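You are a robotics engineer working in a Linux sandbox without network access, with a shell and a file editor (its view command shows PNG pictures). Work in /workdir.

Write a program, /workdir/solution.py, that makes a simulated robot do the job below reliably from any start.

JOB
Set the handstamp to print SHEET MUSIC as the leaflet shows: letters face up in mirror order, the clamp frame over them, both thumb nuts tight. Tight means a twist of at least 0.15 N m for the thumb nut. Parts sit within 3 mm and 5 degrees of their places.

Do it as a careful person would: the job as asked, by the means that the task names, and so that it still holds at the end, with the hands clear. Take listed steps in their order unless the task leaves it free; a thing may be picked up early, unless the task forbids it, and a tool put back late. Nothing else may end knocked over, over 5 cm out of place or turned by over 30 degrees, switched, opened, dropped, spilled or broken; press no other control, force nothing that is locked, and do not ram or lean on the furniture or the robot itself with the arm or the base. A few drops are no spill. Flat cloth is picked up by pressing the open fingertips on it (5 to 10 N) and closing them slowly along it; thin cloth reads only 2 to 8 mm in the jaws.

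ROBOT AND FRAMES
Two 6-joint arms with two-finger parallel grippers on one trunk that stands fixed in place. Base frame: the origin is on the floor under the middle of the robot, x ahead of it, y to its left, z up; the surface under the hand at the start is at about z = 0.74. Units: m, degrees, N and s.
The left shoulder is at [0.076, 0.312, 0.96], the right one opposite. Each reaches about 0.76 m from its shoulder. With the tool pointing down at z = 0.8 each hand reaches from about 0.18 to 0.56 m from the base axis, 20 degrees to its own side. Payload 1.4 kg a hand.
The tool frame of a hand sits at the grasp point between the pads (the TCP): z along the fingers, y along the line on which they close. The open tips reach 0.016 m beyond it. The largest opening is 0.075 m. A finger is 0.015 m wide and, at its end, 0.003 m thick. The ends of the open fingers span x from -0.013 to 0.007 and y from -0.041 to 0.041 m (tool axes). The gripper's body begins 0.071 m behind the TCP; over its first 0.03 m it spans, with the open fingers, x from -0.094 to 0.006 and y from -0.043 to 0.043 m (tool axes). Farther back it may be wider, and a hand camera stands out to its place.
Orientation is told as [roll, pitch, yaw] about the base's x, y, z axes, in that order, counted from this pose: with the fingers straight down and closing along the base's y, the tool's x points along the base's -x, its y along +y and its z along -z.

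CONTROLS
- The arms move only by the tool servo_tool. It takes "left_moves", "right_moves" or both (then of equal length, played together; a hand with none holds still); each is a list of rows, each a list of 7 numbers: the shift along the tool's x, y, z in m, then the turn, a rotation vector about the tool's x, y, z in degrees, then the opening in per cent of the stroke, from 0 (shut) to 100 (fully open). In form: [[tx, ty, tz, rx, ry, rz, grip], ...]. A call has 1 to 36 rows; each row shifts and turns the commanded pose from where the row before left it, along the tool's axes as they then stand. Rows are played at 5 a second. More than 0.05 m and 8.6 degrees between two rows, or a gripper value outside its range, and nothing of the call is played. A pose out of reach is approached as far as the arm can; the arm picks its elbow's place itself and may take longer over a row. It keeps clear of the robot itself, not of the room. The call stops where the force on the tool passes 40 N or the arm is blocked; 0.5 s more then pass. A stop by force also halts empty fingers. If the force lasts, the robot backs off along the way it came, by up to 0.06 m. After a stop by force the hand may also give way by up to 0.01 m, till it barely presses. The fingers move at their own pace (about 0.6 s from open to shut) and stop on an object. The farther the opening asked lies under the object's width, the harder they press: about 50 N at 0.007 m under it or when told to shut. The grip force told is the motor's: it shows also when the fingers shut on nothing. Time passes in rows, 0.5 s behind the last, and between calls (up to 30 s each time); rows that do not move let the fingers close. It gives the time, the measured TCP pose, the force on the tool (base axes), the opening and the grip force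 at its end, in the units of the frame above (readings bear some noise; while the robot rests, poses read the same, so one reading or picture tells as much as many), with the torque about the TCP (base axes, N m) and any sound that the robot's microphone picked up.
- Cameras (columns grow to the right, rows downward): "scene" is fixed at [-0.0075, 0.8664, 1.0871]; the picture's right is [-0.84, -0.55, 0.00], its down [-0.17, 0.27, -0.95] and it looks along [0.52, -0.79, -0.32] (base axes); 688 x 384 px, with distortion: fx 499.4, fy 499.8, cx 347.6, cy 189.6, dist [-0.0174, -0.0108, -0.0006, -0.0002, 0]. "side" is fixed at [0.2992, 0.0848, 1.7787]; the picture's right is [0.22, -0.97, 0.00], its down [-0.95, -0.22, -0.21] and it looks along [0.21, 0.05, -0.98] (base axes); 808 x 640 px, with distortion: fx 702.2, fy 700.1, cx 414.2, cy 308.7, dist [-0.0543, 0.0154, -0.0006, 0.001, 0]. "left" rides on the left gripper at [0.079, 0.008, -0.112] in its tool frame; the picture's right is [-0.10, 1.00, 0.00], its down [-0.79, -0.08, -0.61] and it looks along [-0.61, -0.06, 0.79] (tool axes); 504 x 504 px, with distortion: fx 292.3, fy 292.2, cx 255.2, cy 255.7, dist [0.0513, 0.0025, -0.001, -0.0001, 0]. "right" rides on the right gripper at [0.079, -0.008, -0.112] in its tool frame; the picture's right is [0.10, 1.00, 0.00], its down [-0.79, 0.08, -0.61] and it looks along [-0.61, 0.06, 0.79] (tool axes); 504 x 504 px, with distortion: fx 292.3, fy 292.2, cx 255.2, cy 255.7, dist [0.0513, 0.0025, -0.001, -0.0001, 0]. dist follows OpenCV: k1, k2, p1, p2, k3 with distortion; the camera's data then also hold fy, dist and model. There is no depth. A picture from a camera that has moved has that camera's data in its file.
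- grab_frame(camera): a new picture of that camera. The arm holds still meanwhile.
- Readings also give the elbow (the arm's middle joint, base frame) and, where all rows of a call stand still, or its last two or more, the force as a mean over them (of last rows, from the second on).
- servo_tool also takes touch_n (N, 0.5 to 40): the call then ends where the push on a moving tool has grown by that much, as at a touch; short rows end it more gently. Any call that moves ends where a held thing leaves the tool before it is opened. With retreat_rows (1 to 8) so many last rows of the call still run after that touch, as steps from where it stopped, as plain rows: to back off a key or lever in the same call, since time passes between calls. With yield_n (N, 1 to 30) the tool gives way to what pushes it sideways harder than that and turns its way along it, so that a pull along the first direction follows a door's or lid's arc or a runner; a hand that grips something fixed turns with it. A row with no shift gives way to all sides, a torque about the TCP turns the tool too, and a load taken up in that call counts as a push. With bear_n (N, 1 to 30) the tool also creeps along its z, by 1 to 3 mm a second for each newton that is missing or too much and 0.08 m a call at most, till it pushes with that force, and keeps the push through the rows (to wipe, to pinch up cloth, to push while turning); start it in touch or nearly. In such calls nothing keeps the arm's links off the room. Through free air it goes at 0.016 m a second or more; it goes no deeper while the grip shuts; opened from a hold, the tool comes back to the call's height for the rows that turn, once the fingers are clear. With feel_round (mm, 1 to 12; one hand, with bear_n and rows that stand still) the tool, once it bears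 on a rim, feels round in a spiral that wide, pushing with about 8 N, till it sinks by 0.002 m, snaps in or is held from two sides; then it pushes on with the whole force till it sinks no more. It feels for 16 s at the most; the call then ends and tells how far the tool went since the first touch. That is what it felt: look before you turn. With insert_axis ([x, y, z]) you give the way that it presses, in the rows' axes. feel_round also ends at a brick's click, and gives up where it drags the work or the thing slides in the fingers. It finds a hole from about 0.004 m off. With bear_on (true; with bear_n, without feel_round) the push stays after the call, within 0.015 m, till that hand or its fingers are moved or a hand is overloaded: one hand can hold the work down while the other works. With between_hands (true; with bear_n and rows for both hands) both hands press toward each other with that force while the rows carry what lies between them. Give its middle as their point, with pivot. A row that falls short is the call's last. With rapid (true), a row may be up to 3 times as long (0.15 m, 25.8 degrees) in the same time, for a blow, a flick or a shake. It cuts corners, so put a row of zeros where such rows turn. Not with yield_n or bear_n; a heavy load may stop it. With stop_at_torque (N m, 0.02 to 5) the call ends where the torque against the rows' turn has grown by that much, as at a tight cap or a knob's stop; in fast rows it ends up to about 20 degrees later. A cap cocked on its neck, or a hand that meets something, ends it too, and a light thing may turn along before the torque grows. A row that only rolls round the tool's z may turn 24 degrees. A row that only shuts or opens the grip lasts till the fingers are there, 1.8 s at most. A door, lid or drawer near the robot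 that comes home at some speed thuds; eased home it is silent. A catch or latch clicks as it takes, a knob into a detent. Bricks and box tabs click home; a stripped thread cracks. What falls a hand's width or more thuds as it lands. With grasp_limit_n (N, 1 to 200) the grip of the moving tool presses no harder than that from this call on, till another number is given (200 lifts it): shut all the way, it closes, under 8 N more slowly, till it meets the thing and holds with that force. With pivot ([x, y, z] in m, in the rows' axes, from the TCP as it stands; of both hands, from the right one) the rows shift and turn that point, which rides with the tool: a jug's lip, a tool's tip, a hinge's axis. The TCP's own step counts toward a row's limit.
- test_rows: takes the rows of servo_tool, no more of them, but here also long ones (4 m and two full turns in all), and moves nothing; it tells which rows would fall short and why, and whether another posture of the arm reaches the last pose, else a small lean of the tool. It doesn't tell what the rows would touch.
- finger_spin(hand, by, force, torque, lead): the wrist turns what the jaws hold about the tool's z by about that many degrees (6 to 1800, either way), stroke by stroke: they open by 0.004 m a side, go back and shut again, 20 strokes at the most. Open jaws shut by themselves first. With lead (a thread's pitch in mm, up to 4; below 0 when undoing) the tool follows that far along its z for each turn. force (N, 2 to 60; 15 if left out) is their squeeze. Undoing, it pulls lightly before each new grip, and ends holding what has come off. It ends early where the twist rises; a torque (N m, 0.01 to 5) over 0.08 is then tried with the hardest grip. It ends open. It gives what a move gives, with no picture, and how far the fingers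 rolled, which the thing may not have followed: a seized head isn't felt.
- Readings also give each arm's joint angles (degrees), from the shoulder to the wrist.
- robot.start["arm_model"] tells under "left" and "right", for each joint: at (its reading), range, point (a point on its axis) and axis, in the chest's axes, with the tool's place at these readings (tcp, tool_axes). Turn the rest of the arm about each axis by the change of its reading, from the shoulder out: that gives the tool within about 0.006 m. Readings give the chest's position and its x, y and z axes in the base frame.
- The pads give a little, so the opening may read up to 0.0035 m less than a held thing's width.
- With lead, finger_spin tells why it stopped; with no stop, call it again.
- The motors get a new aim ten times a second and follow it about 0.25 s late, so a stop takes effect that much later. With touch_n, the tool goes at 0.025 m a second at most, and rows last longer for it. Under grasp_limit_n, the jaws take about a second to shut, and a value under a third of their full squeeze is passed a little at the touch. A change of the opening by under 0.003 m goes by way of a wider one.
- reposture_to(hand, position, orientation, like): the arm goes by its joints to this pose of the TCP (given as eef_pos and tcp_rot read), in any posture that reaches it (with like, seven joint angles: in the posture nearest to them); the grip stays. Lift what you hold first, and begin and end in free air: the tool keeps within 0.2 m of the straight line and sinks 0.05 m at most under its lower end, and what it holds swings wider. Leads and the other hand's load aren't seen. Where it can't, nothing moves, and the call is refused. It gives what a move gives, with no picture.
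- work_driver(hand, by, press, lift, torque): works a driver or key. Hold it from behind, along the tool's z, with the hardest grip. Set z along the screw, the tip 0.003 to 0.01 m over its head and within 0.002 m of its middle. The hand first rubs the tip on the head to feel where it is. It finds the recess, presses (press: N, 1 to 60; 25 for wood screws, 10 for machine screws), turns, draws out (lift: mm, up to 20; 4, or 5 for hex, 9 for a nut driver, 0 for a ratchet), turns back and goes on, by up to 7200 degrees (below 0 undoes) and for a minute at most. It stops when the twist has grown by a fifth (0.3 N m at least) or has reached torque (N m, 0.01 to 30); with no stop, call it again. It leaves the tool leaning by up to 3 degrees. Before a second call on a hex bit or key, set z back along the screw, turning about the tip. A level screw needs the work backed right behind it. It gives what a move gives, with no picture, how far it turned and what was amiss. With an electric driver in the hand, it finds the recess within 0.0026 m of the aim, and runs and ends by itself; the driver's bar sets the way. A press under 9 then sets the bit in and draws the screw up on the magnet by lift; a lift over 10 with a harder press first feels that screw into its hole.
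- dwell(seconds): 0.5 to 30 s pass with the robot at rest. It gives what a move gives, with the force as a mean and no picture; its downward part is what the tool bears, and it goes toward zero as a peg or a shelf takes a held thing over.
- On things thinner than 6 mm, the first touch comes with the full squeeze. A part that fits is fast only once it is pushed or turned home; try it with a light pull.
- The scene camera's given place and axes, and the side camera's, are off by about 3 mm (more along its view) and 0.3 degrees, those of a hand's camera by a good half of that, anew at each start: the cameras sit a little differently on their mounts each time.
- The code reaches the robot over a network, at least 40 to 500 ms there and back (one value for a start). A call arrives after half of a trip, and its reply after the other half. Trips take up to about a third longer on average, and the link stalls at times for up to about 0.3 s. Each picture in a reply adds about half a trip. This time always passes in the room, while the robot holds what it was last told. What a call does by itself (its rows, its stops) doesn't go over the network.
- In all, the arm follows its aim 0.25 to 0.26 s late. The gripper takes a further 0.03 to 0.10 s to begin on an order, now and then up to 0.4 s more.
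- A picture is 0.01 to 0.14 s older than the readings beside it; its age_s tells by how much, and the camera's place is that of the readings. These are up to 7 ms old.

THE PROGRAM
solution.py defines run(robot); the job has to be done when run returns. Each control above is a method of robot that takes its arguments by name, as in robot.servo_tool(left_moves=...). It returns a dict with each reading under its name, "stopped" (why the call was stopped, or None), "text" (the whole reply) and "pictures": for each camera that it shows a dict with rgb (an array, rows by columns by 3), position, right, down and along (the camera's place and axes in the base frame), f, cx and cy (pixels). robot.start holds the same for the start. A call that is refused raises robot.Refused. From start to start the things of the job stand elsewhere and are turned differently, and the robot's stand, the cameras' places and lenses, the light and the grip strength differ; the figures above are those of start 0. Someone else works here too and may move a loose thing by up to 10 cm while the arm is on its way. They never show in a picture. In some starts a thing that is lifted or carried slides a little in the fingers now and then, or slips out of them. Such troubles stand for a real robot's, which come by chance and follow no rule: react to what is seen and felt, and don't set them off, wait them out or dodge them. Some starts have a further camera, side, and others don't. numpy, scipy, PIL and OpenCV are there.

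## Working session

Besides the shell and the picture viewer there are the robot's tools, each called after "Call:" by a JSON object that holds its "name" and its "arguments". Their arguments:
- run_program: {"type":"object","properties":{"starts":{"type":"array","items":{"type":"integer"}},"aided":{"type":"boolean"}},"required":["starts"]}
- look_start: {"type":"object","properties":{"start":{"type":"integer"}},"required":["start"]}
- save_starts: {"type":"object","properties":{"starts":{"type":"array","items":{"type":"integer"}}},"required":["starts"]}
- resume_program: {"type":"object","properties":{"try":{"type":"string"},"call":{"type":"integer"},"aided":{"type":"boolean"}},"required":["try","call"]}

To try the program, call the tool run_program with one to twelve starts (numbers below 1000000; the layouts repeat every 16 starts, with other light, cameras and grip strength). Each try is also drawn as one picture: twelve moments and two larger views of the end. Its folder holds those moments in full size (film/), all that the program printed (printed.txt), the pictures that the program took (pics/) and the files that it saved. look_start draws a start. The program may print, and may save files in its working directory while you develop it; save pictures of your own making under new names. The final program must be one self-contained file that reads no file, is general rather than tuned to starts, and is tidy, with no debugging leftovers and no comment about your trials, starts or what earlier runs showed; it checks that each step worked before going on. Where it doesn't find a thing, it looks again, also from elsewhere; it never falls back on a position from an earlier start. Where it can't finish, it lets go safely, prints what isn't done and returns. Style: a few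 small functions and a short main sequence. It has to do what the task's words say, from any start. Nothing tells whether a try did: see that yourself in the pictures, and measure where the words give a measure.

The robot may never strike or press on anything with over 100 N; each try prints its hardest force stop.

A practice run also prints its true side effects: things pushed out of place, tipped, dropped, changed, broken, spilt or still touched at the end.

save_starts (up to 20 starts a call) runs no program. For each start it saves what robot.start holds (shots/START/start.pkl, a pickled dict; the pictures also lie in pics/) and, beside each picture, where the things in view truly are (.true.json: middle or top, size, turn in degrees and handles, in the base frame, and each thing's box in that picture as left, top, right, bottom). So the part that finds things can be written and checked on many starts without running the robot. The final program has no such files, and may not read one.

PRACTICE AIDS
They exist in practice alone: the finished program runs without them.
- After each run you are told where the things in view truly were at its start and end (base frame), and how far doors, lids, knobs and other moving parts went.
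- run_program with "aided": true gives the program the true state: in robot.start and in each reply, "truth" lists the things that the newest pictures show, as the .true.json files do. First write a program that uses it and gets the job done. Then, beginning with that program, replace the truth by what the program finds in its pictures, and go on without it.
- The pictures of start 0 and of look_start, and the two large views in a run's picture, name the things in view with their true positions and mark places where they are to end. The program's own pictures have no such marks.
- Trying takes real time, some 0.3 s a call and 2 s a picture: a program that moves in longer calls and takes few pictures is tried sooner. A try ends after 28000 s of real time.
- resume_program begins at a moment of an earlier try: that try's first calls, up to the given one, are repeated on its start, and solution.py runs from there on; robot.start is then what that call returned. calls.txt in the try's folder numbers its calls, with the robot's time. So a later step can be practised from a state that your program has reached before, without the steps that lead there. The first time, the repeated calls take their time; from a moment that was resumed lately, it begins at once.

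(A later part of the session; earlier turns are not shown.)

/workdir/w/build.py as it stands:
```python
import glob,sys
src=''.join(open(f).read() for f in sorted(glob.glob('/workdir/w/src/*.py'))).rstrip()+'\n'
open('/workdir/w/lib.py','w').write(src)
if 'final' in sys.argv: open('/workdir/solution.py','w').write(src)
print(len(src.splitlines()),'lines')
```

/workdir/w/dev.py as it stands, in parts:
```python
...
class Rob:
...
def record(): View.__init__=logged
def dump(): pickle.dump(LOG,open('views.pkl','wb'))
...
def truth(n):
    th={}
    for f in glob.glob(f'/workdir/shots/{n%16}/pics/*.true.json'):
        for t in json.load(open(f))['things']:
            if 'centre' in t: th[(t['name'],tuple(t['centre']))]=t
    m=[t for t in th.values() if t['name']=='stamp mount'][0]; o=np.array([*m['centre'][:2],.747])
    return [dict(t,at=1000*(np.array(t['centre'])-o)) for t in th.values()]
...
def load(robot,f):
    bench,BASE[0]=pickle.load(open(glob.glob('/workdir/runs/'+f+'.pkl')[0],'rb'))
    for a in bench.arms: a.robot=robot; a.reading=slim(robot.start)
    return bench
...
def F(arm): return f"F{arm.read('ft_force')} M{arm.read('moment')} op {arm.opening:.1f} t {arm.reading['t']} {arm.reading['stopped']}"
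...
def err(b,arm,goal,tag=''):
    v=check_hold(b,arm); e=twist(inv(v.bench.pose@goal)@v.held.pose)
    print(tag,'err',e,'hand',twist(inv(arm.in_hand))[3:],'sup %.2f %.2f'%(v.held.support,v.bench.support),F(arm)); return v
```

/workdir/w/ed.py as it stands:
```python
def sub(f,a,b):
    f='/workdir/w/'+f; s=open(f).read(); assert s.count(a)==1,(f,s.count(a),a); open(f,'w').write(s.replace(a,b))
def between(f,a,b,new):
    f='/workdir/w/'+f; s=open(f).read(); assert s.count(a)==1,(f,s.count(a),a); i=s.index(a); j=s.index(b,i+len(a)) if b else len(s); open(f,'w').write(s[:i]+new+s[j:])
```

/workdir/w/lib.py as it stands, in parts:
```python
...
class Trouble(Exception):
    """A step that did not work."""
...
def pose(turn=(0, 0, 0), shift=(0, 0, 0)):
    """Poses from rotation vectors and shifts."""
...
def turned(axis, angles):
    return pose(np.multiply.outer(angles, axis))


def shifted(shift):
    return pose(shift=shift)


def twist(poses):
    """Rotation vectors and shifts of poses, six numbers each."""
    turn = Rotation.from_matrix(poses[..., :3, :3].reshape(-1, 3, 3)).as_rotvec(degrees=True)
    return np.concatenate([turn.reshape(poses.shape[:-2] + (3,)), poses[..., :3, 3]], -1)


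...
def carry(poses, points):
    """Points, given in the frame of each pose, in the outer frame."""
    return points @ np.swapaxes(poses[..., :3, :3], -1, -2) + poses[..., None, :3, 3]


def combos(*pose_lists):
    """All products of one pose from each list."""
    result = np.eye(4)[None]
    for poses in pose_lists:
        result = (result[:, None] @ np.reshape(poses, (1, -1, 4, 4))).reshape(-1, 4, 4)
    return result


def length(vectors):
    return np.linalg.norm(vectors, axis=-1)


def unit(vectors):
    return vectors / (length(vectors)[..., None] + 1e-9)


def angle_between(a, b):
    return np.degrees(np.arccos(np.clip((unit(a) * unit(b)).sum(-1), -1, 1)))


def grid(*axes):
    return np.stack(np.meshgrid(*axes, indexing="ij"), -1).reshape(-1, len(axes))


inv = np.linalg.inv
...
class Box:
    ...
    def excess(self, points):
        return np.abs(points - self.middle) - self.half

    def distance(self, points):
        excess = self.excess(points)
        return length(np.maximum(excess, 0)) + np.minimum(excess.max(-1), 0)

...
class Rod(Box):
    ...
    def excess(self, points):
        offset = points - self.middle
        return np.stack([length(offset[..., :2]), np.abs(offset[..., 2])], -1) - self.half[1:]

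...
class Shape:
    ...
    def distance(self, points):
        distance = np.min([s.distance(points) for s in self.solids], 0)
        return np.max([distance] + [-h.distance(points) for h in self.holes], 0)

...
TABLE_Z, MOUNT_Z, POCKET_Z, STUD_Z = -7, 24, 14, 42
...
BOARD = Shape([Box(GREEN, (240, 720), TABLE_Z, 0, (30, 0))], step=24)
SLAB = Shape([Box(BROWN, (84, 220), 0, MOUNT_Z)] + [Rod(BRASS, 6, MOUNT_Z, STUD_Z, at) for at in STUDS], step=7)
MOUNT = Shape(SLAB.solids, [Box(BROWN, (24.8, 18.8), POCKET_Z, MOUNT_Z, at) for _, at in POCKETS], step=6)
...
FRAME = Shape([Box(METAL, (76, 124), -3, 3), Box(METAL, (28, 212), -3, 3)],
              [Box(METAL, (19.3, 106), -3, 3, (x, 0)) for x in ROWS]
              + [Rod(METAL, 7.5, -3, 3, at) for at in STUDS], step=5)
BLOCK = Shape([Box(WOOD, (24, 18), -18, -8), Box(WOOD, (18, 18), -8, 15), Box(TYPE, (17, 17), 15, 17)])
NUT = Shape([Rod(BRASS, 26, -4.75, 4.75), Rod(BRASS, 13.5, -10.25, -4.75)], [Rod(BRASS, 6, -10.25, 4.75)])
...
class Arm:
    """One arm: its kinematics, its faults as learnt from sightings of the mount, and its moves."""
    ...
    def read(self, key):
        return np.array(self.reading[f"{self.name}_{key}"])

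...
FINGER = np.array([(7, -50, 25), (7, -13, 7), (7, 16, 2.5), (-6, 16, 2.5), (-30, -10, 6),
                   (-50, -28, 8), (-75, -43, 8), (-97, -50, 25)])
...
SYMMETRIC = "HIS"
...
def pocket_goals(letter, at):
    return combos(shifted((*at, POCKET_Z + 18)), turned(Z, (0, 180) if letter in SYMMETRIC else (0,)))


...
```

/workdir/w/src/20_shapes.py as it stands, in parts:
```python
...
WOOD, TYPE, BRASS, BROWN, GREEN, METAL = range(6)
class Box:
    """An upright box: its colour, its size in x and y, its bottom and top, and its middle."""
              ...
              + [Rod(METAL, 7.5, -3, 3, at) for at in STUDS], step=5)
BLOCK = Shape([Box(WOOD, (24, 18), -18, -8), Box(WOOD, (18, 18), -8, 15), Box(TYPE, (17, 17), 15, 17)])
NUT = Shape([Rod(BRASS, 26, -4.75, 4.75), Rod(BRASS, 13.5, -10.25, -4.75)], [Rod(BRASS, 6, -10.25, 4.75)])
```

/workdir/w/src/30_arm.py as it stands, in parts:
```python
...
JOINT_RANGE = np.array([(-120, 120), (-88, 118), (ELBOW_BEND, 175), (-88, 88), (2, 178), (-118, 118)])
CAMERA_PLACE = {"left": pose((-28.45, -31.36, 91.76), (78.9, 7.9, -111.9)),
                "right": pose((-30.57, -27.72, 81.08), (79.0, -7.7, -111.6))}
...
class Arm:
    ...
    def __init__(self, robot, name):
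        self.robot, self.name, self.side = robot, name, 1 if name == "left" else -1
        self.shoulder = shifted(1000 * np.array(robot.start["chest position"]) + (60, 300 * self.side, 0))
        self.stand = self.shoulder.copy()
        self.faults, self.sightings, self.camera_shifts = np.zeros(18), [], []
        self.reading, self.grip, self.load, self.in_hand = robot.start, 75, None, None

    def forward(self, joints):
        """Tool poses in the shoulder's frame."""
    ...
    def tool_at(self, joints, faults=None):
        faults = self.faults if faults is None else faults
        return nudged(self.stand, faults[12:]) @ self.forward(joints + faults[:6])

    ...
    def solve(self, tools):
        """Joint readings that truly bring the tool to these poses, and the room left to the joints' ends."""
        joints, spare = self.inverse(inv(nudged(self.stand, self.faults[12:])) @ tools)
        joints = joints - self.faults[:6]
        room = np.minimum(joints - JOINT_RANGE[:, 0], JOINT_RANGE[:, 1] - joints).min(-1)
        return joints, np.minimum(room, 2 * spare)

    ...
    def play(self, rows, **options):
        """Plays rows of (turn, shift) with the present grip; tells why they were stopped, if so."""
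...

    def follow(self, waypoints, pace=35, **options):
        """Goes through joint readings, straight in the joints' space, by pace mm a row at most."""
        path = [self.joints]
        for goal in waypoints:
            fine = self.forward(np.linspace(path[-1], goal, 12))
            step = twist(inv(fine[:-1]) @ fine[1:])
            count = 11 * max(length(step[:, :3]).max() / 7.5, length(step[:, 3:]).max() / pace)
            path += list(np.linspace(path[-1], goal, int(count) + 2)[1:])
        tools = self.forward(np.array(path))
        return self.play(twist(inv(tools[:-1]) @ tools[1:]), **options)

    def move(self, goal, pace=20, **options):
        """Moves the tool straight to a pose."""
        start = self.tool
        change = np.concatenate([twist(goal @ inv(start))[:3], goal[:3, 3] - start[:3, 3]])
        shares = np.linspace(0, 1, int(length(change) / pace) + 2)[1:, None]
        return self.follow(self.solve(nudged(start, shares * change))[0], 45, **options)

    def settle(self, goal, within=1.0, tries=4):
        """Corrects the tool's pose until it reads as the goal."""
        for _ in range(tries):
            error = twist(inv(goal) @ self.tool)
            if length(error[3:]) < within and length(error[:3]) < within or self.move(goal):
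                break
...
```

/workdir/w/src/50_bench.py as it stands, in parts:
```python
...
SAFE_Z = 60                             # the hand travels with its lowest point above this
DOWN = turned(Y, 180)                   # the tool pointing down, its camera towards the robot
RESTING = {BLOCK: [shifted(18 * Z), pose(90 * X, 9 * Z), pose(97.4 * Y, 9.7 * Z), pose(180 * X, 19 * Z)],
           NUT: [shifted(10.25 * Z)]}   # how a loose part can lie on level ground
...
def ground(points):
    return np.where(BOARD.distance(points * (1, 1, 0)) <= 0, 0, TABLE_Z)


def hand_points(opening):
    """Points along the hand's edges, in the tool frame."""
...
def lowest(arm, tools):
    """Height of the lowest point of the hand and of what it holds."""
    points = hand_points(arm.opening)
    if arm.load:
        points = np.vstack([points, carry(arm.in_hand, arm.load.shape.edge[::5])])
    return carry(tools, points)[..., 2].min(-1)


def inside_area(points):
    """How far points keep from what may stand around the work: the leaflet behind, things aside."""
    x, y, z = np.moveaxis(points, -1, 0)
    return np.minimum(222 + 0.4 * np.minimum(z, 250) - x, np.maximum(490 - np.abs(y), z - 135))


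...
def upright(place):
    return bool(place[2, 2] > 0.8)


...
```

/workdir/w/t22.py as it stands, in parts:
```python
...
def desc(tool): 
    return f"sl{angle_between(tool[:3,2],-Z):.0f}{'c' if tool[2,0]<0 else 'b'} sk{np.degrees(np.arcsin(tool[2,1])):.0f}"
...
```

View /workdir/w/a.png

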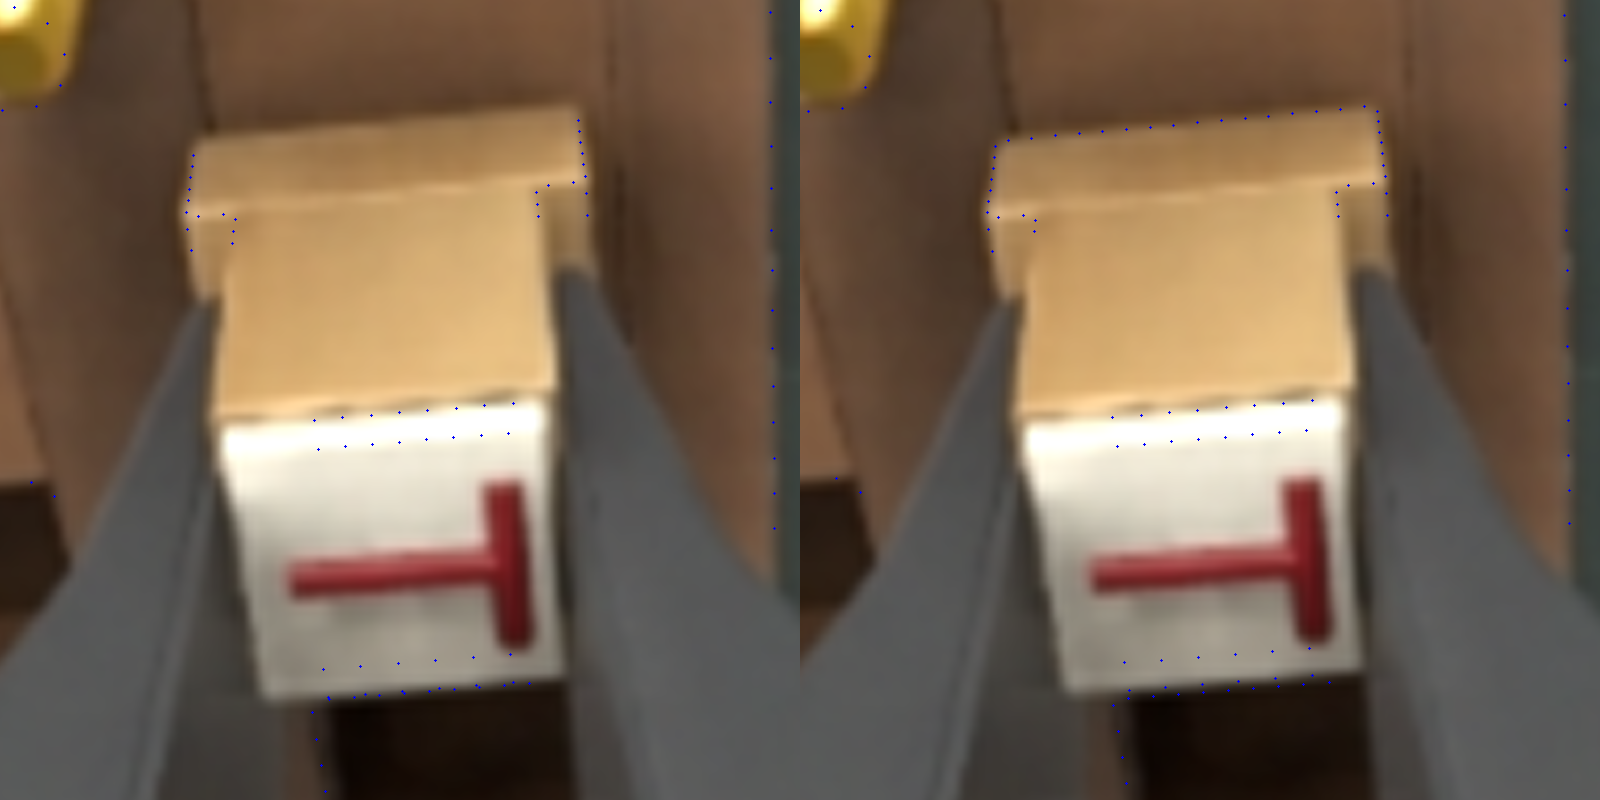

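```bash
cd /workdir/w; python3 - <<'E'
from ed import *
sub('src/20_shapes.py','Box(TYPE, (17, 17), 15, 17)','Box(TYPE, (16.4, 16.4), 15, 16.7)')
sub('src/30_arm.py','CAMERA_PLACE = {','STIFFNESS = np.radians([80, 80, 80, 10, 10, 10]) * 1000     # of the joints, in N mm a degree\nCAMERA_PLACE = {')
sub('src/30_arm.py','self.reading, self.grip, self.load, self.in_hand = robot.start, 75, None, None','self.reading, self.grip, self.load, self.in_hand = robot.start, 75, None, None\n        self.aim = None         # while it pushes on something: the joint angles that it was told')
between('src/30_arm.py','    def follow(self, waypoints','    def move(self','''    def follow(self, waypoints, pace=35, **options):
        """Goes through joint readings, straight in the joints' space, by pace mm a row at most."""
        path, self.aim = [self.joints if self.aim is None else self.aim], None
        for goal in waypoints:
            fine = self.forward(np.linspace(path[-1], goal, 12))
            step = twist(inv(fine[:-1]) @ fine[1:])
            count = 11 * max(length(step[:, :3]).max() / 7.5, length(step[:, 3:]).max() / pace)
            path += list(np.linspace(path[-1], goal, int(count) + 2)[1:])
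        tools = self.forward(np.array(path))
        return self.play(twist(inv(tools[:-1]) @ tools[1:]), **options)

    def push(self, stages, point, pace=5, **options):
        """Goes through stages of (tool pose, force), bending the soft joints so that a point pushes with that force."""
        aims = []
        for tool, force in stages:
            joints = self.solve(tool)[0]
            levers = (carry(self.tool_at(joints + 0.01 * np.eye(6)), [point]) - carry(self.tool_at(joints), [point]))[:, 0]
            aims.append(joints + np.degrees(levers / 0.01) @ force / STIFFNESS)
        stopped = self.follow(aims, pace, **options)
        self.aim = None if stopped else aims[-1]
        return stopped

''')
E
python3 build.py; cd ..; cat > solution.py <<'E'
import sys; sys.path.insert(0,'/workdir/w')
from dev import *
def seat(b,arm,goal,toward,off=(0,0)):
    corner=np.array([12*toward[0],9*toward[1],-18.]); lean=6*np.cross(Z,[*toward,0])
    low=goal[:3,3]+corner; point=carry(arm.in_hand@inv(pose(twist(goal)[:3])),[corner])[0]
    def at(share,back,up):
        return shifted(low-back*np.array([*toward,0])+up*Z)@pose(share*lean)@shifted(-low)@goal@inv(arm.in_hand)
    arm.move(at(1,4.5,45)); arm.move(at(1,4.5,24),8)
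    v=err(b,arm,goal,f'{toward} {off} before'); M=shifted((*off,0))@v.bench.pose
    side=np.array([*toward,0])
    arm.push([(M@at(1,4.5,8),-1*Z),(M@at(1,4.5,7.5),-2*Z),(M@at(1,0,6),2*side-2*Z),(M@at(1,0,6),2*side-2*Z),(M@at(.6,0,2),1.5*side-3*Z),(M@at(0,0,0),-5*Z),(M@at(0,0,0),-5*Z),(M@at(0,0,0),-1*Z)],point)
    print('   after',twist(inv(goal)@arm.tool@arm.in_hand),F(arm))
    arm.move(at(0,0,25),5)
def run(robot):
    robot=Rob(robot); record(); D=[]
    b=load(robot,'010_start0/hover'); arm=b.arms[0]; arm.aim=None
    for at,toward,off in [((20,43),(-1,1),(0,0)),((20,43),(-1,1),(3,3)),((20,43),(-1,1),(-3,-3)),((20,0),(-1,-1),(0,0)),((20,-43),(-1,-1),(3,-3)),((-20,-43),(-1,-1),(-3,3)),((-20,0),(-1,1),(0,0)),((-20,43),(1,1),(0,0))]:
        seat(b,arm,pocket_goals('T',at)[0],toward,off)
    dump()
E
```

```text
1102 lines
```

Call:
{"name": "resume_program", "arguments": {"try": "runs/010_start0", "call": 93}}

```text
start 0: the program ran to its end; ended at 280 s after 40 calls; force stops 0; side effects: letter sheet is still touched; picture: runs/014_start0/film.png
truly, at the start (base frame, m): letter s block middle [0.512, -0.151, 0.765], turned 113.0 degrees; letter h block middle [0.585, 0.402, 0.765], turned 119.0 degrees; letter e block middle [0.575, -0.025, 0.765], turned 79.0 degrees; letter e block middle [0.519, 0.431, 0.765], turned -180.0 degrees; letter t block middle [0.31, 0.15, 0.758], turned 62.0 degrees; letter m block middle [0.348, 0.508, 0.749], turned 7.0 degrees; letter u block middle [0.552, -0.196, 0.765], turned 3.0 degrees; letter s block middle [0.353, 0.251, 0.758], turned 176.0 degrees; letter i block middle [0.346, 0.425, 0.751], turned 83.0 degrees; letter c block middle [0.523, -0.113, 0.765], turned 100.0 degrees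; clamp frame middle [0.587, 0.15, 0.764], turned -90.0 degrees; thumb nut middle [0.354, 0.047, 0.747], turned -29.0 degrees; thumb nut middle [0.623, 0.004, 0.754], turned 38.0 degrees; stamp mount middle [0.485, 0.15, 0.768], turned -90.0 degrees; stamp project board middle [0.515, 0.15, 0.743], turned -90.0 degrees
truly, at the end (base frame, m): letter s block middle [0.512, -0.151, 0.765], turned 113.0 degrees; letter h block middle [0.585, 0.402, 0.765], turned 119.0 degrees; letter e block middle [0.575, -0.025, 0.765], turned 79.0 degrees; letter e block middle [0.519, 0.431, 0.765], turned -180.0 degrees; letter t block middle [0.464, 0.194, 0.798], turned -91.0 degrees; letter m block middle [0.348, 0.508, 0.749], turned 7.0 degrees; letter u block middle [0.552, -0.196, 0.765], turned 3.0 degrees; letter s block middle [0.353, 0.251, 0.758], turned 176.0 degrees; letter i block middle [0.346, 0.425, 0.751], turned 83.0 degrees; letter c block middle [0.523, -0.113, 0.765], turned 100.0 degrees; clamp frame middle [0.587, 0.15, 0.764], turned -90.0 degrees; thumb nut middle [0.354, 0.047, 0.747], turned -29.0 degrees; thumb nut middle [0.623, 0.004, 0.754], turned 38.0 degrees; stamp mount middle [0.485, 0.15, 0.768], turned -90.0 degrees; stamp project board middle [0.515, 0.15, 0.743], turned -90.0 degrees; frame rest middle [0.587, 0.15, 0.754], turned -90.0 degrees
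(-1, 1) (0, 0) before err [-6.47 -6.78 -0.19  5.   -1.   34.15] hand [ 0.09  0.86 12.23] sup 0.90 0.77 F[1.  0.  2.2] M[-0.03  0.06  0.  ] op 17.2 t 202.1 None
   after [-0.95 -0.15 -0.09 -0.43 -1.37 -0.66] F[-3.4  0.6  2.6] M[-0.05  0.    0.  ] op 17.2 t 208.3 None
(-1, 1) (3, 3) before err [-6.1  -6.55 -0.04  5.26 -3.17 32.26] hand [-0.02  0.9  12.18] sup 0.89 0.77 F[-3.5  0.9  1.5] M[0.12 0.11 0.11] op 17.2 t 212.4 None
   after [-0.91 -0.08  0.11  2.45  1.18  9.21] F[ 6.8 -2.1  4.4] M[0.03 0.04 0.01] op 17.2 t 218.7 None
(-1, 1) (-3, -3) before err [-5.77 -6.69  0.1   4.66 -2.73 32.56] hand [ 0.03  0.88 12.13] sup 0.90 0.80 F[ 0.5 -0.5  1.4] M[0.06 0.01 0.02] op 17.2 t 222.7 None
   after [-1.06 -0.82  0.25 -1.04 -2.98  8.32] F[2.3 0.3 1.9] M[ 0.    0.06 -0.02] op 17.2 t 228.9 None
(-1, -1) (0, 0) before err [ 5.66 -5.95 -0.01  3.75  3.46 27.85] hand [-0.04  0.86 12.13] sup 0.93 0.84 F[-3.5  1.8  0.5] M[0.   0.07 0.02] op 17.2 t 232.8 None
   after [ 1.1  -0.57  0.1  -0.1  -0.99 -0.17] F[-0.8  0.4  1. ] M[ 0.03  0.   -0.02] op 17.2 t 238.3 None
(-1, -1) (3, -3) before err [ 5.96 -5.44 -0.2   1.23  4.32 25.71] hand [-0.01  1.01 12.5 ] sup 0.92 0.85 F[-0.7  0.7  0.5] M[ 0.    0.06 -0.03] op 17.2 t 242.8 None
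   after [ 1.59 -0.62  0.43  1.75 -1.76  8.28] F[-5.9  3.4  4.2] M[ 0.1  -0.08  0.01] op 17.2 t 248.3 None
(-1, -1) (-3, 3) before err [ 5.43 -6.38  0.02  3.43  1.73 32.61] hand [-0.11  0.94 12.43] sup 0.92 0.87 F[ 0.7 -0.4  0.4] M[0.   0.03 0.  ] op 17.2 t 252.2 None
   after [ 1.4  -0.96  0.25 -1.21  4.47  8.9 ] F[ 1.4 -1.6  3.2] M[0.06 0.01 0.05] op 17.2 t 257.8 None
(-1, 1) (0, 0) before err [-6.55 -7.47  0.27  4.48 -3.71 31.83] hand [ 0.1   0.87 12.3 ] sup 0.87 0.82 F[ 5.7 -2.5  0.1] M[0.07 0.04 0.  ] op 17.2 t 261.8 None
   after [-0.67  0.19 -0.12 -0.28 -1.03 -0.44] F[ 4.6 -2.3  1.5] M[0.   0.08 0.  ] op 17.2 t 267.8 None
(1, 1) (0, 0) before err [-5.83  5.6   0.11  0.   -3.4  32.59] hand [-0.02  0.82 12.13] sup 0.89 0.78 F[-4.6  1.   0.2] M[ 0.05 -0.04  0.14] op 17.2 t 272.2 None
   after [-0.46  0.24 -0.33 -0.68 -0.69 -0.72] F[ 2.9 -0.7  2.7] M[-0.01  0.01  0.01] op 17.2 t 278.2 None
```

```bash
cd /workdir; python3 - <<'E'
s=open('solution.py').read()
i=s.index('    arm.push('); j=s.index("    print('   after'")
s=s[:i]+'''    st=[((1,4.5,8),(0,0,-1)),((1,4.5,7.5),(0,0,-1.5)),((1,4.5,7.5),(0,0,-1.5)),((1,1,6),(2.5,0,-1.5)),((1,1,6),(2.5,0,-1.5)),((1,0,6),(.5,2.5,-1.5)),((1,0,6),(.5,2.5,-1.5)),
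        ((1,0,5),(2.5,.5,-2)),((1,0,5),(2.5,.5,-2)),((1,0,4),(.5,2.5,-2)),((.6,0,2),(1,1,-3)),((0,0,0),(0,0,-5)),((0,0,0),(0,0,-5)),((0,0,0),(0,0,-1))]
    arm.push([(M@at(*p),np.multiply(f,[*toward,1])) for p,f in st],point,8)
'''+s[j:]
s=s.replace("[((20,43),(-1,1),(0,0)),","[((20,43),(-1,1),(3,-3)),((20,43),(-1,1),(-3,3)),").replace("((-20,0),(-1,1),(0,0)),((-20,43),(1,1),(0,0))","((-20,0),(-1,1),(3,3)),((-20,43),(1,1),(-3,-3)),((-20,43),(1,1),(3,3))")
open('solution.py','w').write(s)
E
```

```text
(no output)
```

Call:
{"name": "resume_program", "arguments": {"try": "runs/010_start0", "call": 93}}

```text
start 0: the program ran to its end; ended at 313 s after 50 calls; force stops 0; side effects: letter sheet is still touched; picture: runs/015_start0/film.png
truly, at the start (base frame, m): letter s block middle [0.512, -0.151, 0.765], turned 113.0 degrees; letter h block middle [0.585, 0.402, 0.765], turned 119.0 degrees; letter e block middle [0.575, -0.025, 0.765], turned 79.0 degrees; letter e block middle [0.519, 0.431, 0.765], turned -180.0 degrees; letter t block middle [0.31, 0.15, 0.758], turned 62.0 degrees; letter m block middle [0.348, 0.508, 0.749], turned 7.0 degrees; letter u block middle [0.552, -0.196, 0.765], turned 3.0 degrees; letter s block middle [0.353, 0.251, 0.758], turned 176.0 degrees; letter i block middle [0.346, 0.425, 0.751], turned 83.0 degrees; letter c block middle [0.523, -0.113, 0.765], turned 100.0 degrees; clamp frame middle [0.587, 0.15, 0.764], turned -90.0 degrees; thumb nut middle [0.354, 0.047, 0.747], turned -29.0 degrees; thumb nut middle [0.623, 0.004, 0.754], turned 38.0 degrees; stamp mount middle [0.485, 0.15, 0.768], turned -90.0 degrees; stamp project board middle [0.515, 0.15, 0.743], turned -90.0 degrees
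truly, at the end (base frame, m): letter s block middle [0.512, -0.151, 0.765], turned 113.0 degrees; letter h block middle [0.585, 0.402, 0.765], turned 119.0 degrees; letter e block middle [0.575, -0.025, 0.765], turned 79.0 degrees; letter e block middle [0.519, 0.431, 0.765], turned -180.0 degrees; letter t block middle [0.465, 0.196, 0.798], turned -91.0 degrees; letter m block middle [0.348, 0.508, 0.749], turned 7.0 degrees; letter u block middle [0.552, -0.196, 0.765], turned 3.0 degrees; letter s block middle [0.353, 0.251, 0.758], turned 176.0 degrees; letter i block middle [0.346, 0.425, 0.751], turned 83.0 degrees; letter c block middle [0.523, -0.113, 0.765], turned 100.0 degrees; clamp frame middle [0.587, 0.15, 0.764], turned -90.0 degrees; thumb nut middle [0.354, 0.047, 0.747], turned -29.0 degrees; thumb nut middle [0.623, 0.004, 0.754], turned 38.0 degrees; stamp mount middle [0.484, 0.15, 0.768], turned -90.0 degrees; stamp project board middle [0.515, 0.15, 0.743], turned -90.0 degrees; frame rest middle [0.587, 0.15, 0.754], turned -90.0 degrees
   after [-0.47  0.21 -0.11 -0.16 -2.48 -0.25] F[-0.7  0.6  1.5] M[0.03 0.03 0.  ] op 17.2 t 209.1 None
(-1, 1) (-3, 3) before err [-5.86 -6.64 -0.07  3.6  -2.62 31.71] hand [ 0.09  0.8  12.06] sup 0.91 0.76 F[1.6 0.2 0.7] M[0.06 0.07 0.03] op 17.2 t 213.5 None
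   after [-1.88 -0.34 -0.1  -0.87 -0.15  0.23] F[ 2.3 -0.3  1. ] M[0.01 0.07 0.02] op 17.2 t 220.5 None
(-1, 1) (3, 3) before err [-5.86 -6.81  0.14  3.98 -1.23 31.63] hand [ 0.12  0.77 12.02] sup 0.90 0.77 F[ 0.6 -0.4  1.5] M[0.04 0.04 0.04] op 17.2 t 224.6 None
   after [-1.59  0.16  0.29 -0.15  0.98  0.23] F[ 0.5 -0.7  2.2] M[-0.02  0.03  0.01] op 17.2 t 231.6 None
(-1, 1) (-3, -3) before err [-6.17 -6.49  0.18  3.91 -3.03 32.15] hand [ 0.09  0.68 11.84] sup 0.86 0.76 F[-0.4 -0.1  1.7] M[0.07 0.06 0.03] op 17.2 t 235.8 None
   after [-0.69 -0.52  0.15 -0.99 -1.53 -0.05] F[ 6.2 -2.7  1.9] M[-0.07  0.03  0.01] op 17.2 t 242.8 None
(-1, -1) (0, 0) before err [ 5.88 -5.39 -0.15  3.85  3.33 29.74] hand [-0.13  0.79 11.97] sup 0.92 0.80 F[-6.7  3.   0.5] M[-0.03  0.   -0.07] op 17.2 t 247.1 None
   after [ 0.64 -0.86  0.22 -0.71 -0.3   0.22] F[ 5.4 -4.   0. ] M[0.06 0.1  0.09] op 17.2 t 253.9 None
(-1, -1) (3, -3) before err [ 6.05 -5.68 -0.32  3.18  2.98 27.3 ] hand [-0.16  1.02 12.42] sup 0.91 0.84 F[1.3 0.1 1.1] M[ 0.01  0.04 -0.04] op 17.2 t 258.2 None
   after [ 0.79 -0.05  0.27  0.28 -1.66 -0.18] F[ 6. -3.  0.] M[0.11 0.03 0.03] op 17.2 t 265.0 None
(-1, -1) (-3, 3) before err [ 5.14 -6.56  0.1   4.46  1.96 32.88] hand [-0.18  0.85 12.23] sup 0.90 0.86 F[0.  1.  0.7] M[ 0.01  0.04 -0.04] op 17.2 t 269.4 None
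   after [ 0.77 -1.26 -0.18 -1.45  0.94  8.82] F[-2.4  0.5  5.4] M[0.03 0.   0.02] op 17.2 t 276.7 None
(-1, 1) (3, 3) before err [-6.05 -6.56  0.08  3.65 -2.07 30.48] hand [-0.13  0.98 12.27] sup 0.91 0.83 F[-1.1  0.2  0.4] M[ 0.06  0.04 -0.01] op 17.2 t 280.7 None
   after [-1.19  0.35  0.12 -0.8  -0.24 -0.16] F[-3.5  1.  -0.5] M[-0.05  0.    0.  ] op 17.2 t 287.6 None
(1, 1) (-3, -3) before err [-5.47  4.8   0.39  1.79 -3.52 33.54] hand [-0.11  0.92 12.14] sup 0.91 0.78 F[0.1 0.2 0.6] M[ 0.01  0.07 -0.04] op 17.2 t 291.9 None
   after [-0.68 -0.12 -0.03 -2.09 -2.17 -0.79] F[3.6 0.2 0.5] M[0.06 0.03 0.02] op 17.2 t 299.3 None
(1, 1) (3, 3) before err [-5.84  6.65 -0.54 -0.85 -2.17 28.32] hand [-0.09  0.88 12.06] sup 0.90 0.79 F[ 0.1 -0.7 -0.3] M[ 0.   -0.05  0.04] op 17.2 t 303.6 None
   after [-1.17  0.54 -0.24 -0.46 -0.63 -0.21] F[ 6.8 -2.6  1.9] M[ 0.01  0.08 -0.02] op 17.2 t 310.9 None
```

```bash
cd /workdir
cp solution.py w/exp_seat.py; cd w; cat > t29.py <<'E'
from dev import *
for n in range(16):
    T=truth(n); m=[t for t in T if t['name']=='stamp mount'][0]
    print('L',n,'mount',m['centre'][:2],end=' | ')
    for t in T:
        if 'block' in t['name'] or 'nut' in t['name']:
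            c=1000*np.array(t['centre']); d=min(np.hypot(c[0]-60,c[1]-s*300) for s in (1,-1))
            if d>600 or d<230 or t['tilt']>5: print(t['name'].replace('letter ','').replace(' block',''),c[:2].astype(int),'d%d'%d,'t%d'%t['tilt'],end='; ')
    print()
E
python3 t29.py; cat t22.py
```

```text
L 0 mount [0.485, 0.15] | m [348 508] d355 t90; i [346 425] d312 t97; thumb nut [623   4] d636 t0; 
L 1 mount [0.535, 0.0] | e [707  -5] d711 t0; thumb nut [517 366] d461 t48; 
L 2 mount [0.485, 0.05] | m [690 269] d630 t90; 
L 3 mount [0.485, 0.1] | e [628 -95] d603 t0; e [280 245] d226 t0; thumb nut [ 235 -203] d200 t0; 
L 4 mount [0.535, 0.2] | t [667 466] d629 t0; c [642 -16] d647 t0; thumb nut [436 486] d419 t41; thumb nut [696  19] d695 t7; 
L 5 mount [0.485, 0.0] | m [671  64] d654 t0; 
L 6 mount [0.535, 0.1] | t [616 502] d591 t90; m [711 316] d651 t0; s [ 484 -291] d424 t90; i [683 359] d625 t0; c [403 134] d381 t97; thumb nut [725 128] d686 t0; 
L 7 mount [0.485, 0.15] | e [625 -51] d617 t0; i [684 389] d630 t90; 
L 8 mount [0.535, 0.05] | s [ 517 -336] d458 t90; e [710  -9] d712 t0; t [659 345] d600 t0; u [712  76] d689 t0; thumb nut [439 239] d383 t50; 
L 9 mount [0.485, 0.05] | m [527 448] d489 t90; u [ 671 -212] d617 t0; 
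L 10 mount [0.485, 0.15] | h [683 357] d625 t97; 
L 11 mount [0.485, -0.05] | h [668 209] d614 t0; m [673 126] d637 t90; u [ 661 -211] d607 t0; c [ 373 -308] d313 t90; 
L 12 mount [0.535, 0.0] | e [421 -95] d415 t90; t [410 221] d358 t97; s [402  96] d398 t97; thumb nut [ 715 -107] d682 t0; 
L 13 mount [0.485, 0.1] | e [ 670 -167] d624 t0; e [363  70] d380 t90; thumb nut [643 -47] d635 t8; 
L 14 mount [0.535, 0.1] | h [486 477] d461 t90; t [721 216] d666 t0; thumb nut [695 379] d639 t34; 
L 15 mount [0.485, 0.1] | e [673 -75] d652 t0; t [673 123] d638 t0; 
from dev import *
import json
def world(n,dx=0):
    b=Bench(type('R',(),{'start':{'chest position':[0,0,.96],'left_opening':.075,'right_opening':.075}})); T=truth(n)
    m=[t for t in T if t['name']=='stamp mount'][0]
    for a in b.arms: a.stand=shifted(-1000*np.array([m['centre'][0]+dx/1000,m['centre'][1],.747]))@a.shoulder
    for t in T:
        g=ground(t['at']); at=np.array([*t['at'][:2],g])
        if 'letter' in t['name']:
            rest=RESTING[BLOCK][{0:0,90:1,97:2}[t['tilt']]]
            b.parts.append(Part(BLOCK,shifted(at)@turned(Z,t['yaw']+90)@rest,t['name'][7].upper(),True))
        elif 'nut' in t['name']: b.parts.append(Part(NUT,shifted(at)@RESTING[NUT][0]))
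    return b
def desc(tool): 
    return f"sl{angle_between(tool[:3,2],-Z):.0f}{'c' if tool[2,0]<0 else 'b'} sk{np.degrees(np.arcsin(tool[2,1])):.0f}"
if __name__=='__main__':
  for n in map(int,sys.argv[2:]):
    b=world(n,float(sys.argv[1])); print('== layout',n,b.arms[0].stand[:3,3]); t0=time.time()
    for letter,at in POCKETS:
        p=[p for p in b.parts if p.letter==letter and not p.done][0]; out=[]
        try:
            for k in range(4):
                r=Route(b,p,pocket_goals(letter,at),[0,3,-3,6,-6]); arm,tool,g=r.first_pick(); arm.load=p; arm.in_hand=inv(g)
                t2,goal=r.next_place(arm); arm.load=None; p.pose=t2@inv(g) if goal is None else goal
                out.append(f"{arm.name[0]} {desc(tool)} -> {desc(t2)} ({r.cost:.0f})")
                if goal is not None: break
        except Trouble as e: out.append('FAIL '+str(e)); p.pose=pocket_goals(letter,at)[0]; arm.load=None
        p.done=True; print(letter,' ; '.join(out))
    print(time.time()-t0)
```

```bash
cd /workdir/w; python3 - <<'E'
from ed import *
between('src/50_bench.py','def hand_points(opening):','def lowest(','''def hand_points(opening, step=4):
    """Points along the hand's edges, in the tool frame."""
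    outline = np.vstack([np.linspace(a, b, int(length(a - b) / step / (1 if max(a[1], b[1]) > 0 else 2.2)) + 2)[:-1]
                         for a, b in zip(FINGER, np.roll(FINGER, -1, 0))])
    fingers = [(x, side * (opening / 2 + k * thick), z) for x, z, thick in outline for side in (1, -1) for k in (0, 1)]
    return np.vstack([fingers, grid(np.linspace(-95, 6, 6 if step < 9 else 2), np.linspace(-43, 43, 5), (-66,)),
                      grid((-95, 6), (-50, 50), (-100,)), grid((-80, -8), (-35, 35), (-190,)),
                      [(x, y, z) for x, z in ((70, -118), (88, -104), (103, -119)) for y in (-22, 0, 22)]])


''')
E
cat > src/60_plan.py <<'E'
# ---------------------------------------------------------------------------------------- planning

TIP = np.array([0, 0, 16])
GAP = 18                                # the open fingers stand this much wider than the part
NEVER = 1e6


def about(point, turns):
    return combos(shifted(point), turns, shifted(-np.asarray(point)))


def clearance(tools, opening, things):
    """The least gap between the hand and the table, the board and the things, for each tool pose."""
    local = hand_points(opening, 4 if things else 99)
    points = carry(tools, local)
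    gaps = np.minimum(points[..., 2] - TABLE_Z, inside_area(points) + 15)
    low = points[..., 2] < SAFE_Z + 10
    points, low_gaps = points[low], gaps[low]
    for shape, place in [(BOARD, np.eye(4))] + things:
        near = length(points - place[:3, 3]) < shape.radius + 15
        shape = SLAB if shape is MOUNT else shape
        low_gaps[near] = np.minimum(low_gaps[near], shape.distance(carry(inv(place), points[near])))
    gaps[low] = low_gaps
    return (gaps - 0.025 * length(local - TIP)).min(-1)


def raised(tools, way):
    """Tool poses drawn back in the steepest direction in which the fingers slide off a part."""
    across = tools[..., :3, 1]
    return shifted(way * unit(Z - across[..., 2:] * across)) @ tools


def effort(arm, tools, openings, things):
    """What it costs to bring the tool to each pose, with these openings: high if cramped, slanted or far."""
    shape, tools = tools.shape[:-2], tools.reshape(-1, 4, 4)
    cost, slant = np.full(len(tools), NEVER), angle_between(tools[:, :3, 2], -Z)
    index = np.nonzero((slant < 68) & (np.abs(tools[:, 2, 1]) < 0.7))[0]
    room = np.minimum(arm.solve(tools[index])[1], arm.solve(raised(tools[index], 50))[1] + 4)
    index, room = index[room > 4], room[room > 4]
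    if len(index):
        gap = np.min([clearance(tools[index], opening, things) for opening in openings], 0)
        cost[index] = np.where(gap > 0.5, (slant[index] / 30) ** 2 + 5 / np.clip(gap, 0.5, 8) + 12 / np.minimum(room, 25), NEVER)
    return cost.reshape(shape)


def pinches(at, turns, tilts, depths):
    """Tool poses whose fingertips reach some depths past a point of a part."""
    return combos(shifted(at), turned(Z, turns), turned(Y, tilts), DOWN, shifted(np.outer(depths, Z) - TIP))


class Grasps:
    """The ways to hold a kind of part: tool poses in the part's frame, each with a cost."""

    def __init__(self, shape, width, tools, cost):
        free = shape.distance(carry(tools, hand_points(width + 1))).min(-1) > 0
        self.width, self.tools, self.cost = width, tools[free], np.resize(cost, len(tools))[free]


GRASPS = {BLOCK: Grasps(BLOCK, 18, pinches((0, 0, 8), (0, 90, 180, 270), np.arange(-135, 136, 7.5), (10, 6, 3)), (0, 0.5, 2)),
          NUT: Grasps(NUT, 26, pinches((0, 0, 0), np.arange(0, 360, 15), np.arange(-56, 57, 8), (6, 4)), (0, 0.5)),
          FRAME: Grasps(FRAME, 28, np.vstack([pinches((0, y, 0), (90, 270), np.arange(-45, 46, 7.5), (7, 5))
                                              for y in (78, -78)]), (0, 0.5))}


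def pick_options(bench, arm, part, boldness):
    """For each grasp, the cheapest tool pose to pick a part up with, and its cost.

    The bolder the pick, the farther the closing fingers may have to turn and tip the part.
    """
    grasps, steps = GRASPS[part.shape], np.arange(-boldness, boldness + 1)
    yaws, skews = grid(steps[::2] * (8 if part.shape is BLOCK else 0), steps * 8).T
    turns, rolls = about(part.at, turned(Z, yaws)), about(0.6 * TIP, turned(X, skews))
    tools = turns @ (part.pose @ grasps.tools)[:, None] @ rolls
    cost = (yaws / 16) ** 2 + (skews / 12) ** 2 + NEVER * (np.abs((part.pose @ grasps.tools)[:, 2:3, 1]) > 0.8)
    rows, opening = np.arange(len(tools))[:, None], [grasps.width + GAP]
    best = np.argsort(cost + effort(arm, tools, opening, []), 1)[:, :5]
    tools, cost = tools[rows, best], cost[rows, best] + effort(arm, tools[rows, best], opening, bench.things())
    return tools[rows[:, 0], cost.argmin(1)], cost.min(1) + grasps.cost


def free_places(bench, part):
    """Poses in which a part can be set down for a while, at roomy spots that lie well apart."""
    spots = grid(np.arange(-230, 131, 20), np.arange(-320, 321, 20), (0.0,))
    room = np.min([np.min([s.distance(carry(inv(place), spots + 10 * Z)) for s in shape.solids], 0)
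                   for shape, place in bench.things(part)], 0)
    edge = np.abs(BOARD.solids[0].excess(spots)[:, :2].max(-1))
    reach = np.sort([length((spots - arm.stand[:3, 3])[:, :2]) for arm in bench.arms], 0)
    merit = np.minimum(room, 75) - 0.1 * np.abs(reach[0] - 390) - 0.15 * np.maximum(reach[1] - 480, 0)
    merit[(edge < 22) | (room < 40)], chosen = -NEVER, []
    while len(chosen) < 7 and merit.max() > -NEVER:
        chosen.append(spots[merit.argmax()])
        merit[length(spots - chosen[-1]) < 90] = -NEVER
    rests = RESTING[part.shape][:1]
    if part.shape is BLOCK and not upright(part.pose):
        rests = combos(RESTING[BLOCK][:3], turned(Z, (0, 180)))[[0, 2, 3, 4, 5]]
    return combos(shifted(chosen + np.outer(ground(np.array(chosen)), Z)),
                  turned(Z, np.arange(0, 360 if part.shape is BLOCK else 1, 30)), rests)


class Route:
    """The cheapest ways to bring a part to one of its goals, with stops on the table to grasp it anew.

    A goal is a list of poses that the part has to pass, the last of them its place.
    """
    STOP = 12

    def __init__(self, bench, part, goals):
        self.bench, self.part, self.goals, self.grasps, self.stops = bench, part, goals, GRASPS[part.shape], None
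        self.onward = [self.placing(arm, goals, self.grasps.tools).min(0) for arm in bench.arms]

    def placing(self, arm, goals, grasps, roughly=False):
        """The cost for each goal and grasp."""
        things = [] if roughly else self.bench.things(self.part)
        openings = [self.grasps.width - 1, self.grasps.width + GAP]
        return effort(arm, goals[:, None] @ grasps[:, None], openings[roughly:], things).mean(-1)

    def allow_stops(self):
        if self.stops is None and self.part.shape is not FRAME:
            self.stops = free_places(self.bench, self.part)[:, None]
            holds = [self.placing(arm, self.stops, self.grasps.tools, True) for arm in self.bench.arms]
            for _ in range(3):
                self.from_stop = self.STOP + np.min([(h + o + self.grasps.cost).min(1) for h, o in zip(holds, self.onward)], 0)
                self.onward = [np.minimum(o, (h + self.from_stop[:, None]).min(0)) for h, o in zip(holds, self.onward)]

    def first_pick(self):
        """The arm, the tool pose and the grasp to pick the part up with."""
        for boldness in (0, 2, 4):
            tools, costs = zip(*[pick_options(self.bench, arm, self.part, boldness) for arm in self.bench.arms])
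            if np.add(costs, self.onward).min() > self.STOP + 6:
                self.allow_stops()
            total = np.add(costs, self.onward)
            which, grasp = np.unravel_index(total.argmin(), total.shape)
            self.cost = total.min()
            if total.min() < NEVER / 9 and (costs[which][grasp] < 9 or boldness == 4):
                return self.bench.arms[which], tools[which][grasp], self.grasps.tools[grasp]
        raise Trouble("no way to reach it")

    def next_place(self, arm):
        """For the part as it lies in the hand: where to put it, and whether that is a goal."""
        grasp = inv(arm.in_hand)[None]
        direct = self.placing(arm, self.goals, grasp)[:, 0]
        if direct.min() > 2 * self.STOP:
            self.allow_stops()
            if self.stops is not None:
                by_stop = self.placing(arm, self.stops, grasp)[:, 0] + np.minimum(self.from_stop, 999)
                if by_stop.min() < min(direct.min(), NEVER / 9):
                    return self.stops[by_stop.argmin(), -1], False
        if direct.min() > NEVER / 9:
            raise Trouble("no place to put it")
        return self.goals[direct.argmin(), -1], True


def cornered(place, lean, back, up):
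    """A block's pose at its pocket: tipped onto the near right corner of its foot, drawn back from there, and raised."""
    corner = place[:3, 3] - (12, 9, 18)
    return shifted((back, back, up)) @ about(corner, pose(lean * np.array([5, -6, 0])))[0] @ place


def pocket_goals(letter, at):
    places = combos(shifted((*at, POCKET_Z + 18)), turned(Z, (0, 180) if letter in SYMMETRIC else (0,)))
    return np.array([[cornered(place, 1, 4.5, 8), cornered(place, 1, 0, 4), place] for place in places])


E
python3 build.py; python3 - <<'E'
s=open('t22.py').read()
s=s.replace("Route(b,p,pocket_goals(letter,at),[0,3,-3,6,-6])","Route(b,p,pocket_goals(letter,at))").replace("t2,goal=r.next_place(arm); arm.load=None; p.pose=t2@inv(g) if goal is None else goal","P,goal=r.next_place(arm); arm.load=None; t2=P@g; y=twist(tool@inv(p.pose@g))[2]; p.pose=P").replace("if goal is not None: break","if goal: break").replace("pocket_goals(letter,at)[0]","pocket_goals(letter,at)[0,-1]").replace("{desc(tool)} ->","{desc(tool)} y{y:.0f} ->")
open('t22.py','w').write(s)
E
export OMP_NUM_THREADS=1; (python3 t22.py 0 0 2 3 > /tmp/a.txt & python3 t22.py 0 1 8 6 > /tmp/b.txt; wait); cat /tmp/a.txt /tmp/b.txt
```

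```text
1104 lines
== layout 0 [-425.  150.  213.]
== layout 1 [-475.  300.  213.]Traceback (most recent call last):
  File "/workdir/w/t22.py", line 20, in <module>
    p=[p for p in b.parts if p.letter==letter and not p.done][0]; out=[]
      ~~~~~~~~~~~~~~~~~~~~~~~~~~~~~~~~~~~~~~~~~~~~~~~~~~~~~~~^^^
IndexError: list index out of range
Traceback (most recent call last):
  File "/workdir/w/t22.py", line 20, in <module>
    p=[p for p in b.parts if p.letter==letter and not p.done][0]; out=[]
      ~~~~~~~~~~~~~~~~~~~~~~~~~~~~~~~~~~~~~~~~~~~~~~~~~~~~~~~^^^
IndexError: list index out of range
```

```bash
cd /workdir/w; sed -i "s/t\['name'\]\[7\].upper(),True)/t['name'][7].upper())/" t22.py; export OMP_NUM_THREADS=1; (python3 t22.py 0 0 2 3 > /tmp/a.txt & python3 t22.py 0 1 8 6 > /tmp/b.txt; wait); cat /tmp/a.txt /tmp/b.txt
```

```text
== layout 0 [-425.  150.  213.]
S r sl38c sk0 y0 -> sl38c sk0 (7)
H l sl8b sk0 y0 -> sl8b sk0 (4)
E r sl30c sk0 y-0 -> sl30c sk0 (20) ; l sl0c sk0 y0 -> sl0c sk0 (3)
E l sl8c sk0 y0 -> sl8c sk0 (4)
T l sl0c sk0 y0 -> sl0c sk0 (3)
M l sl0c sk-0 y0 -> sl0c sk-0 (43) ; r sl30b sk-0 y-0 -> sl60c sk0 (26) ; l sl23c sk0 y0 -> sl23c sk0 (4)
U r sl0c sk0 y0 -> sl0c sk0 (18) ; l sl8b sk0 y0 -> sl8b sk0 (4)
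S l sl0c sk0 y-0 -> sl0c sk0 (3)
I l sl22c sk0 y-0 -> sl22c sk0 (50) ; r sl37b sk0 y0 -> sl60c sk0 (30) ; l sl23c sk0 y-0 -> sl23c sk0 (6)
C r sl0c sk0 y0 -> sl0c sk0 (17) ; l sl0c sk0 y0 -> sl0c sk0 (3)
6.3081278800964355
== layout 2 [-425.  250.  213.]
S r sl23c sk0 y-0 -> sl23c sk0 (4)
H l sl23c sk0 y0 -> sl23c sk0 (6)
E r sl0c sk0 y0 -> sl0c sk0 (20) ; l sl15b sk0 y0 -> sl15b sk0 (6)
E l sl8b sk0 y0 -> sl8b sk0 (5)
T l sl8b sk0 y-0 -> sl8b sk0 (4)
M l sl38c sk0 y-0 -> sl38c sk0 (51) ; l sl53c sk0 y-0 -> sl38b sk0 (27) ; l sl8c sk0 y-0 -> sl8c sk0 (3)
U r sl0c sk0 y0 -> sl0c sk0 (18) ; r sl15c sk0 y0 -> sl15c sk0 (4)
S r sl23c sk0 y0 -> sl23c sk0 (6)
I l sl15b sk0 y0 -> sl15b sk0 (5)
C r sl23c sk0 y-0 -> sl23c sk0 (20) ; l sl8b sk0 y-0 -> sl8b sk0 (4)
4.4277684688568115
== layout 3 [-425.  200.  213.]
S r sl30c sk0 y-0 -> sl30c sk0 (5)
H l sl8b sk0 y0 -> sl8b sk0 (4)
E r sl30c sk0 y0 -> sl30c sk0 (20) ; l sl8b sk0 y-0 -> sl8b sk0 (4)
E l sl0c sk0 y-0 -> sl0c sk0 (4)
T l sl0c sk0 y0 -> sl0c sk0 (3)
M l sl8c sk0 y0 -> sl8c sk0 (3)
U r sl23c sk0 y0 -> sl23c sk0 (6)
S r sl15c sk0 y0 -> sl15c sk0 (19) ; l sl8b sk0 y0 -> sl8b sk0 (4)
I l sl8b sk0 y0 -> sl8b sk0 (4)
C l sl0c sk0 y0 -> sl0c sk0 (3)
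2.669186592102051
== layout 1 [-475.  300.  213.]
S r sl23c sk0 y0 -> sl23c sk0 (4)
H l sl45c sk0 y0 -> sl45c sk0 (8)
E l sl38c sk0 y0 -> sl38c sk0 (7)
E FAIL no way to reach it
T l sl23c sk0 y-0 -> sl23c sk0 (21) ; l sl15b sk0 y-0 -> sl15b sk0 (5)
M l sl30c sk0 y0 -> sl30c sk0 (5)
U r sl23c sk0 y0 -> sl23c sk0 (6)
S r sl30c sk0 y-0 -> sl30c sk0 (22) ; r sl23c sk0 y0 -> sl23c sk0 (6)
I l sl23c sk0 y-0 -> sl23c sk0 (6)
C l sl38c sk0 y0 -> sl38c sk0 (7)
2.6876139640808105
== layout 8 [-475.  250.  213.]
S r sl0c sk-0 y0 -> sl0c sk-0 (29) ; r sl30b sk-0 y0 -> sl60c sk0 (12)
H l sl15b sk0 y0 -> sl15b sk0 (6)
E r sl54c sk-10 y3 -> sl53c sk0 (33) ; l sl15b sk0 y-0 -> sl15b sk0 (5)
E l sl30c sk0 y-0 -> sl30c sk0 (7)
T l sl30c sk0 y0 -> sl30c sk0 (7)
M l sl23c sk0 y0 -> sl23c sk0 (4)
U l sl53c sk5 y6 -> sl53c sk0 (29) ; l sl23b sk0 y0 -> sl23b sk0 (7)
S l sl15b sk0 y-0 -> sl15b sk0 (5)
I l sl23c sk0 y-0 -> sl23c sk0 (6)
C r sl0c sk0 y0 -> sl0c sk0 (18) ; l sl8b sk0 y-0 -> sl8b sk0 (4)
3.615772008895874
== layout 6 [-475.  200.  213.]
S l sl23c sk0 y-0 -> sl23c sk0 (5)
H l sl30c sk0 y0 -> sl30c sk0 (7)
E r sl0c sk0 y-0 -> sl0c sk0 (18) ; l sl8b sk0 y0 -> sl8b sk0 (4)
E l sl0c sk0 y0 -> sl0c sk0 (3)
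T FAIL no way to reach it
M l sl45c sk0 y-0 -> sl45c sk0 (9)
U r sl15c sk0 y0 -> sl15c sk0 (19) ; l sl8b sk0 y-0 -> sl8b sk0 (4)
S r sl8c sk0 y0 -> sl8c sk0 (28) ; l sl30b sk-0 y-0 -> sl60c sk0 (10)
I l sl38c sk0 y-0 -> sl38c sk0 (7)
C r sl8b sk0 y0 -> sl8b sk0 (51) ; r sl37b sk0 y0 -> sl60c sk0 (32) ; l sl30c sk0 y0 -> sl30c sk0 (7)
5.213764905929565
```

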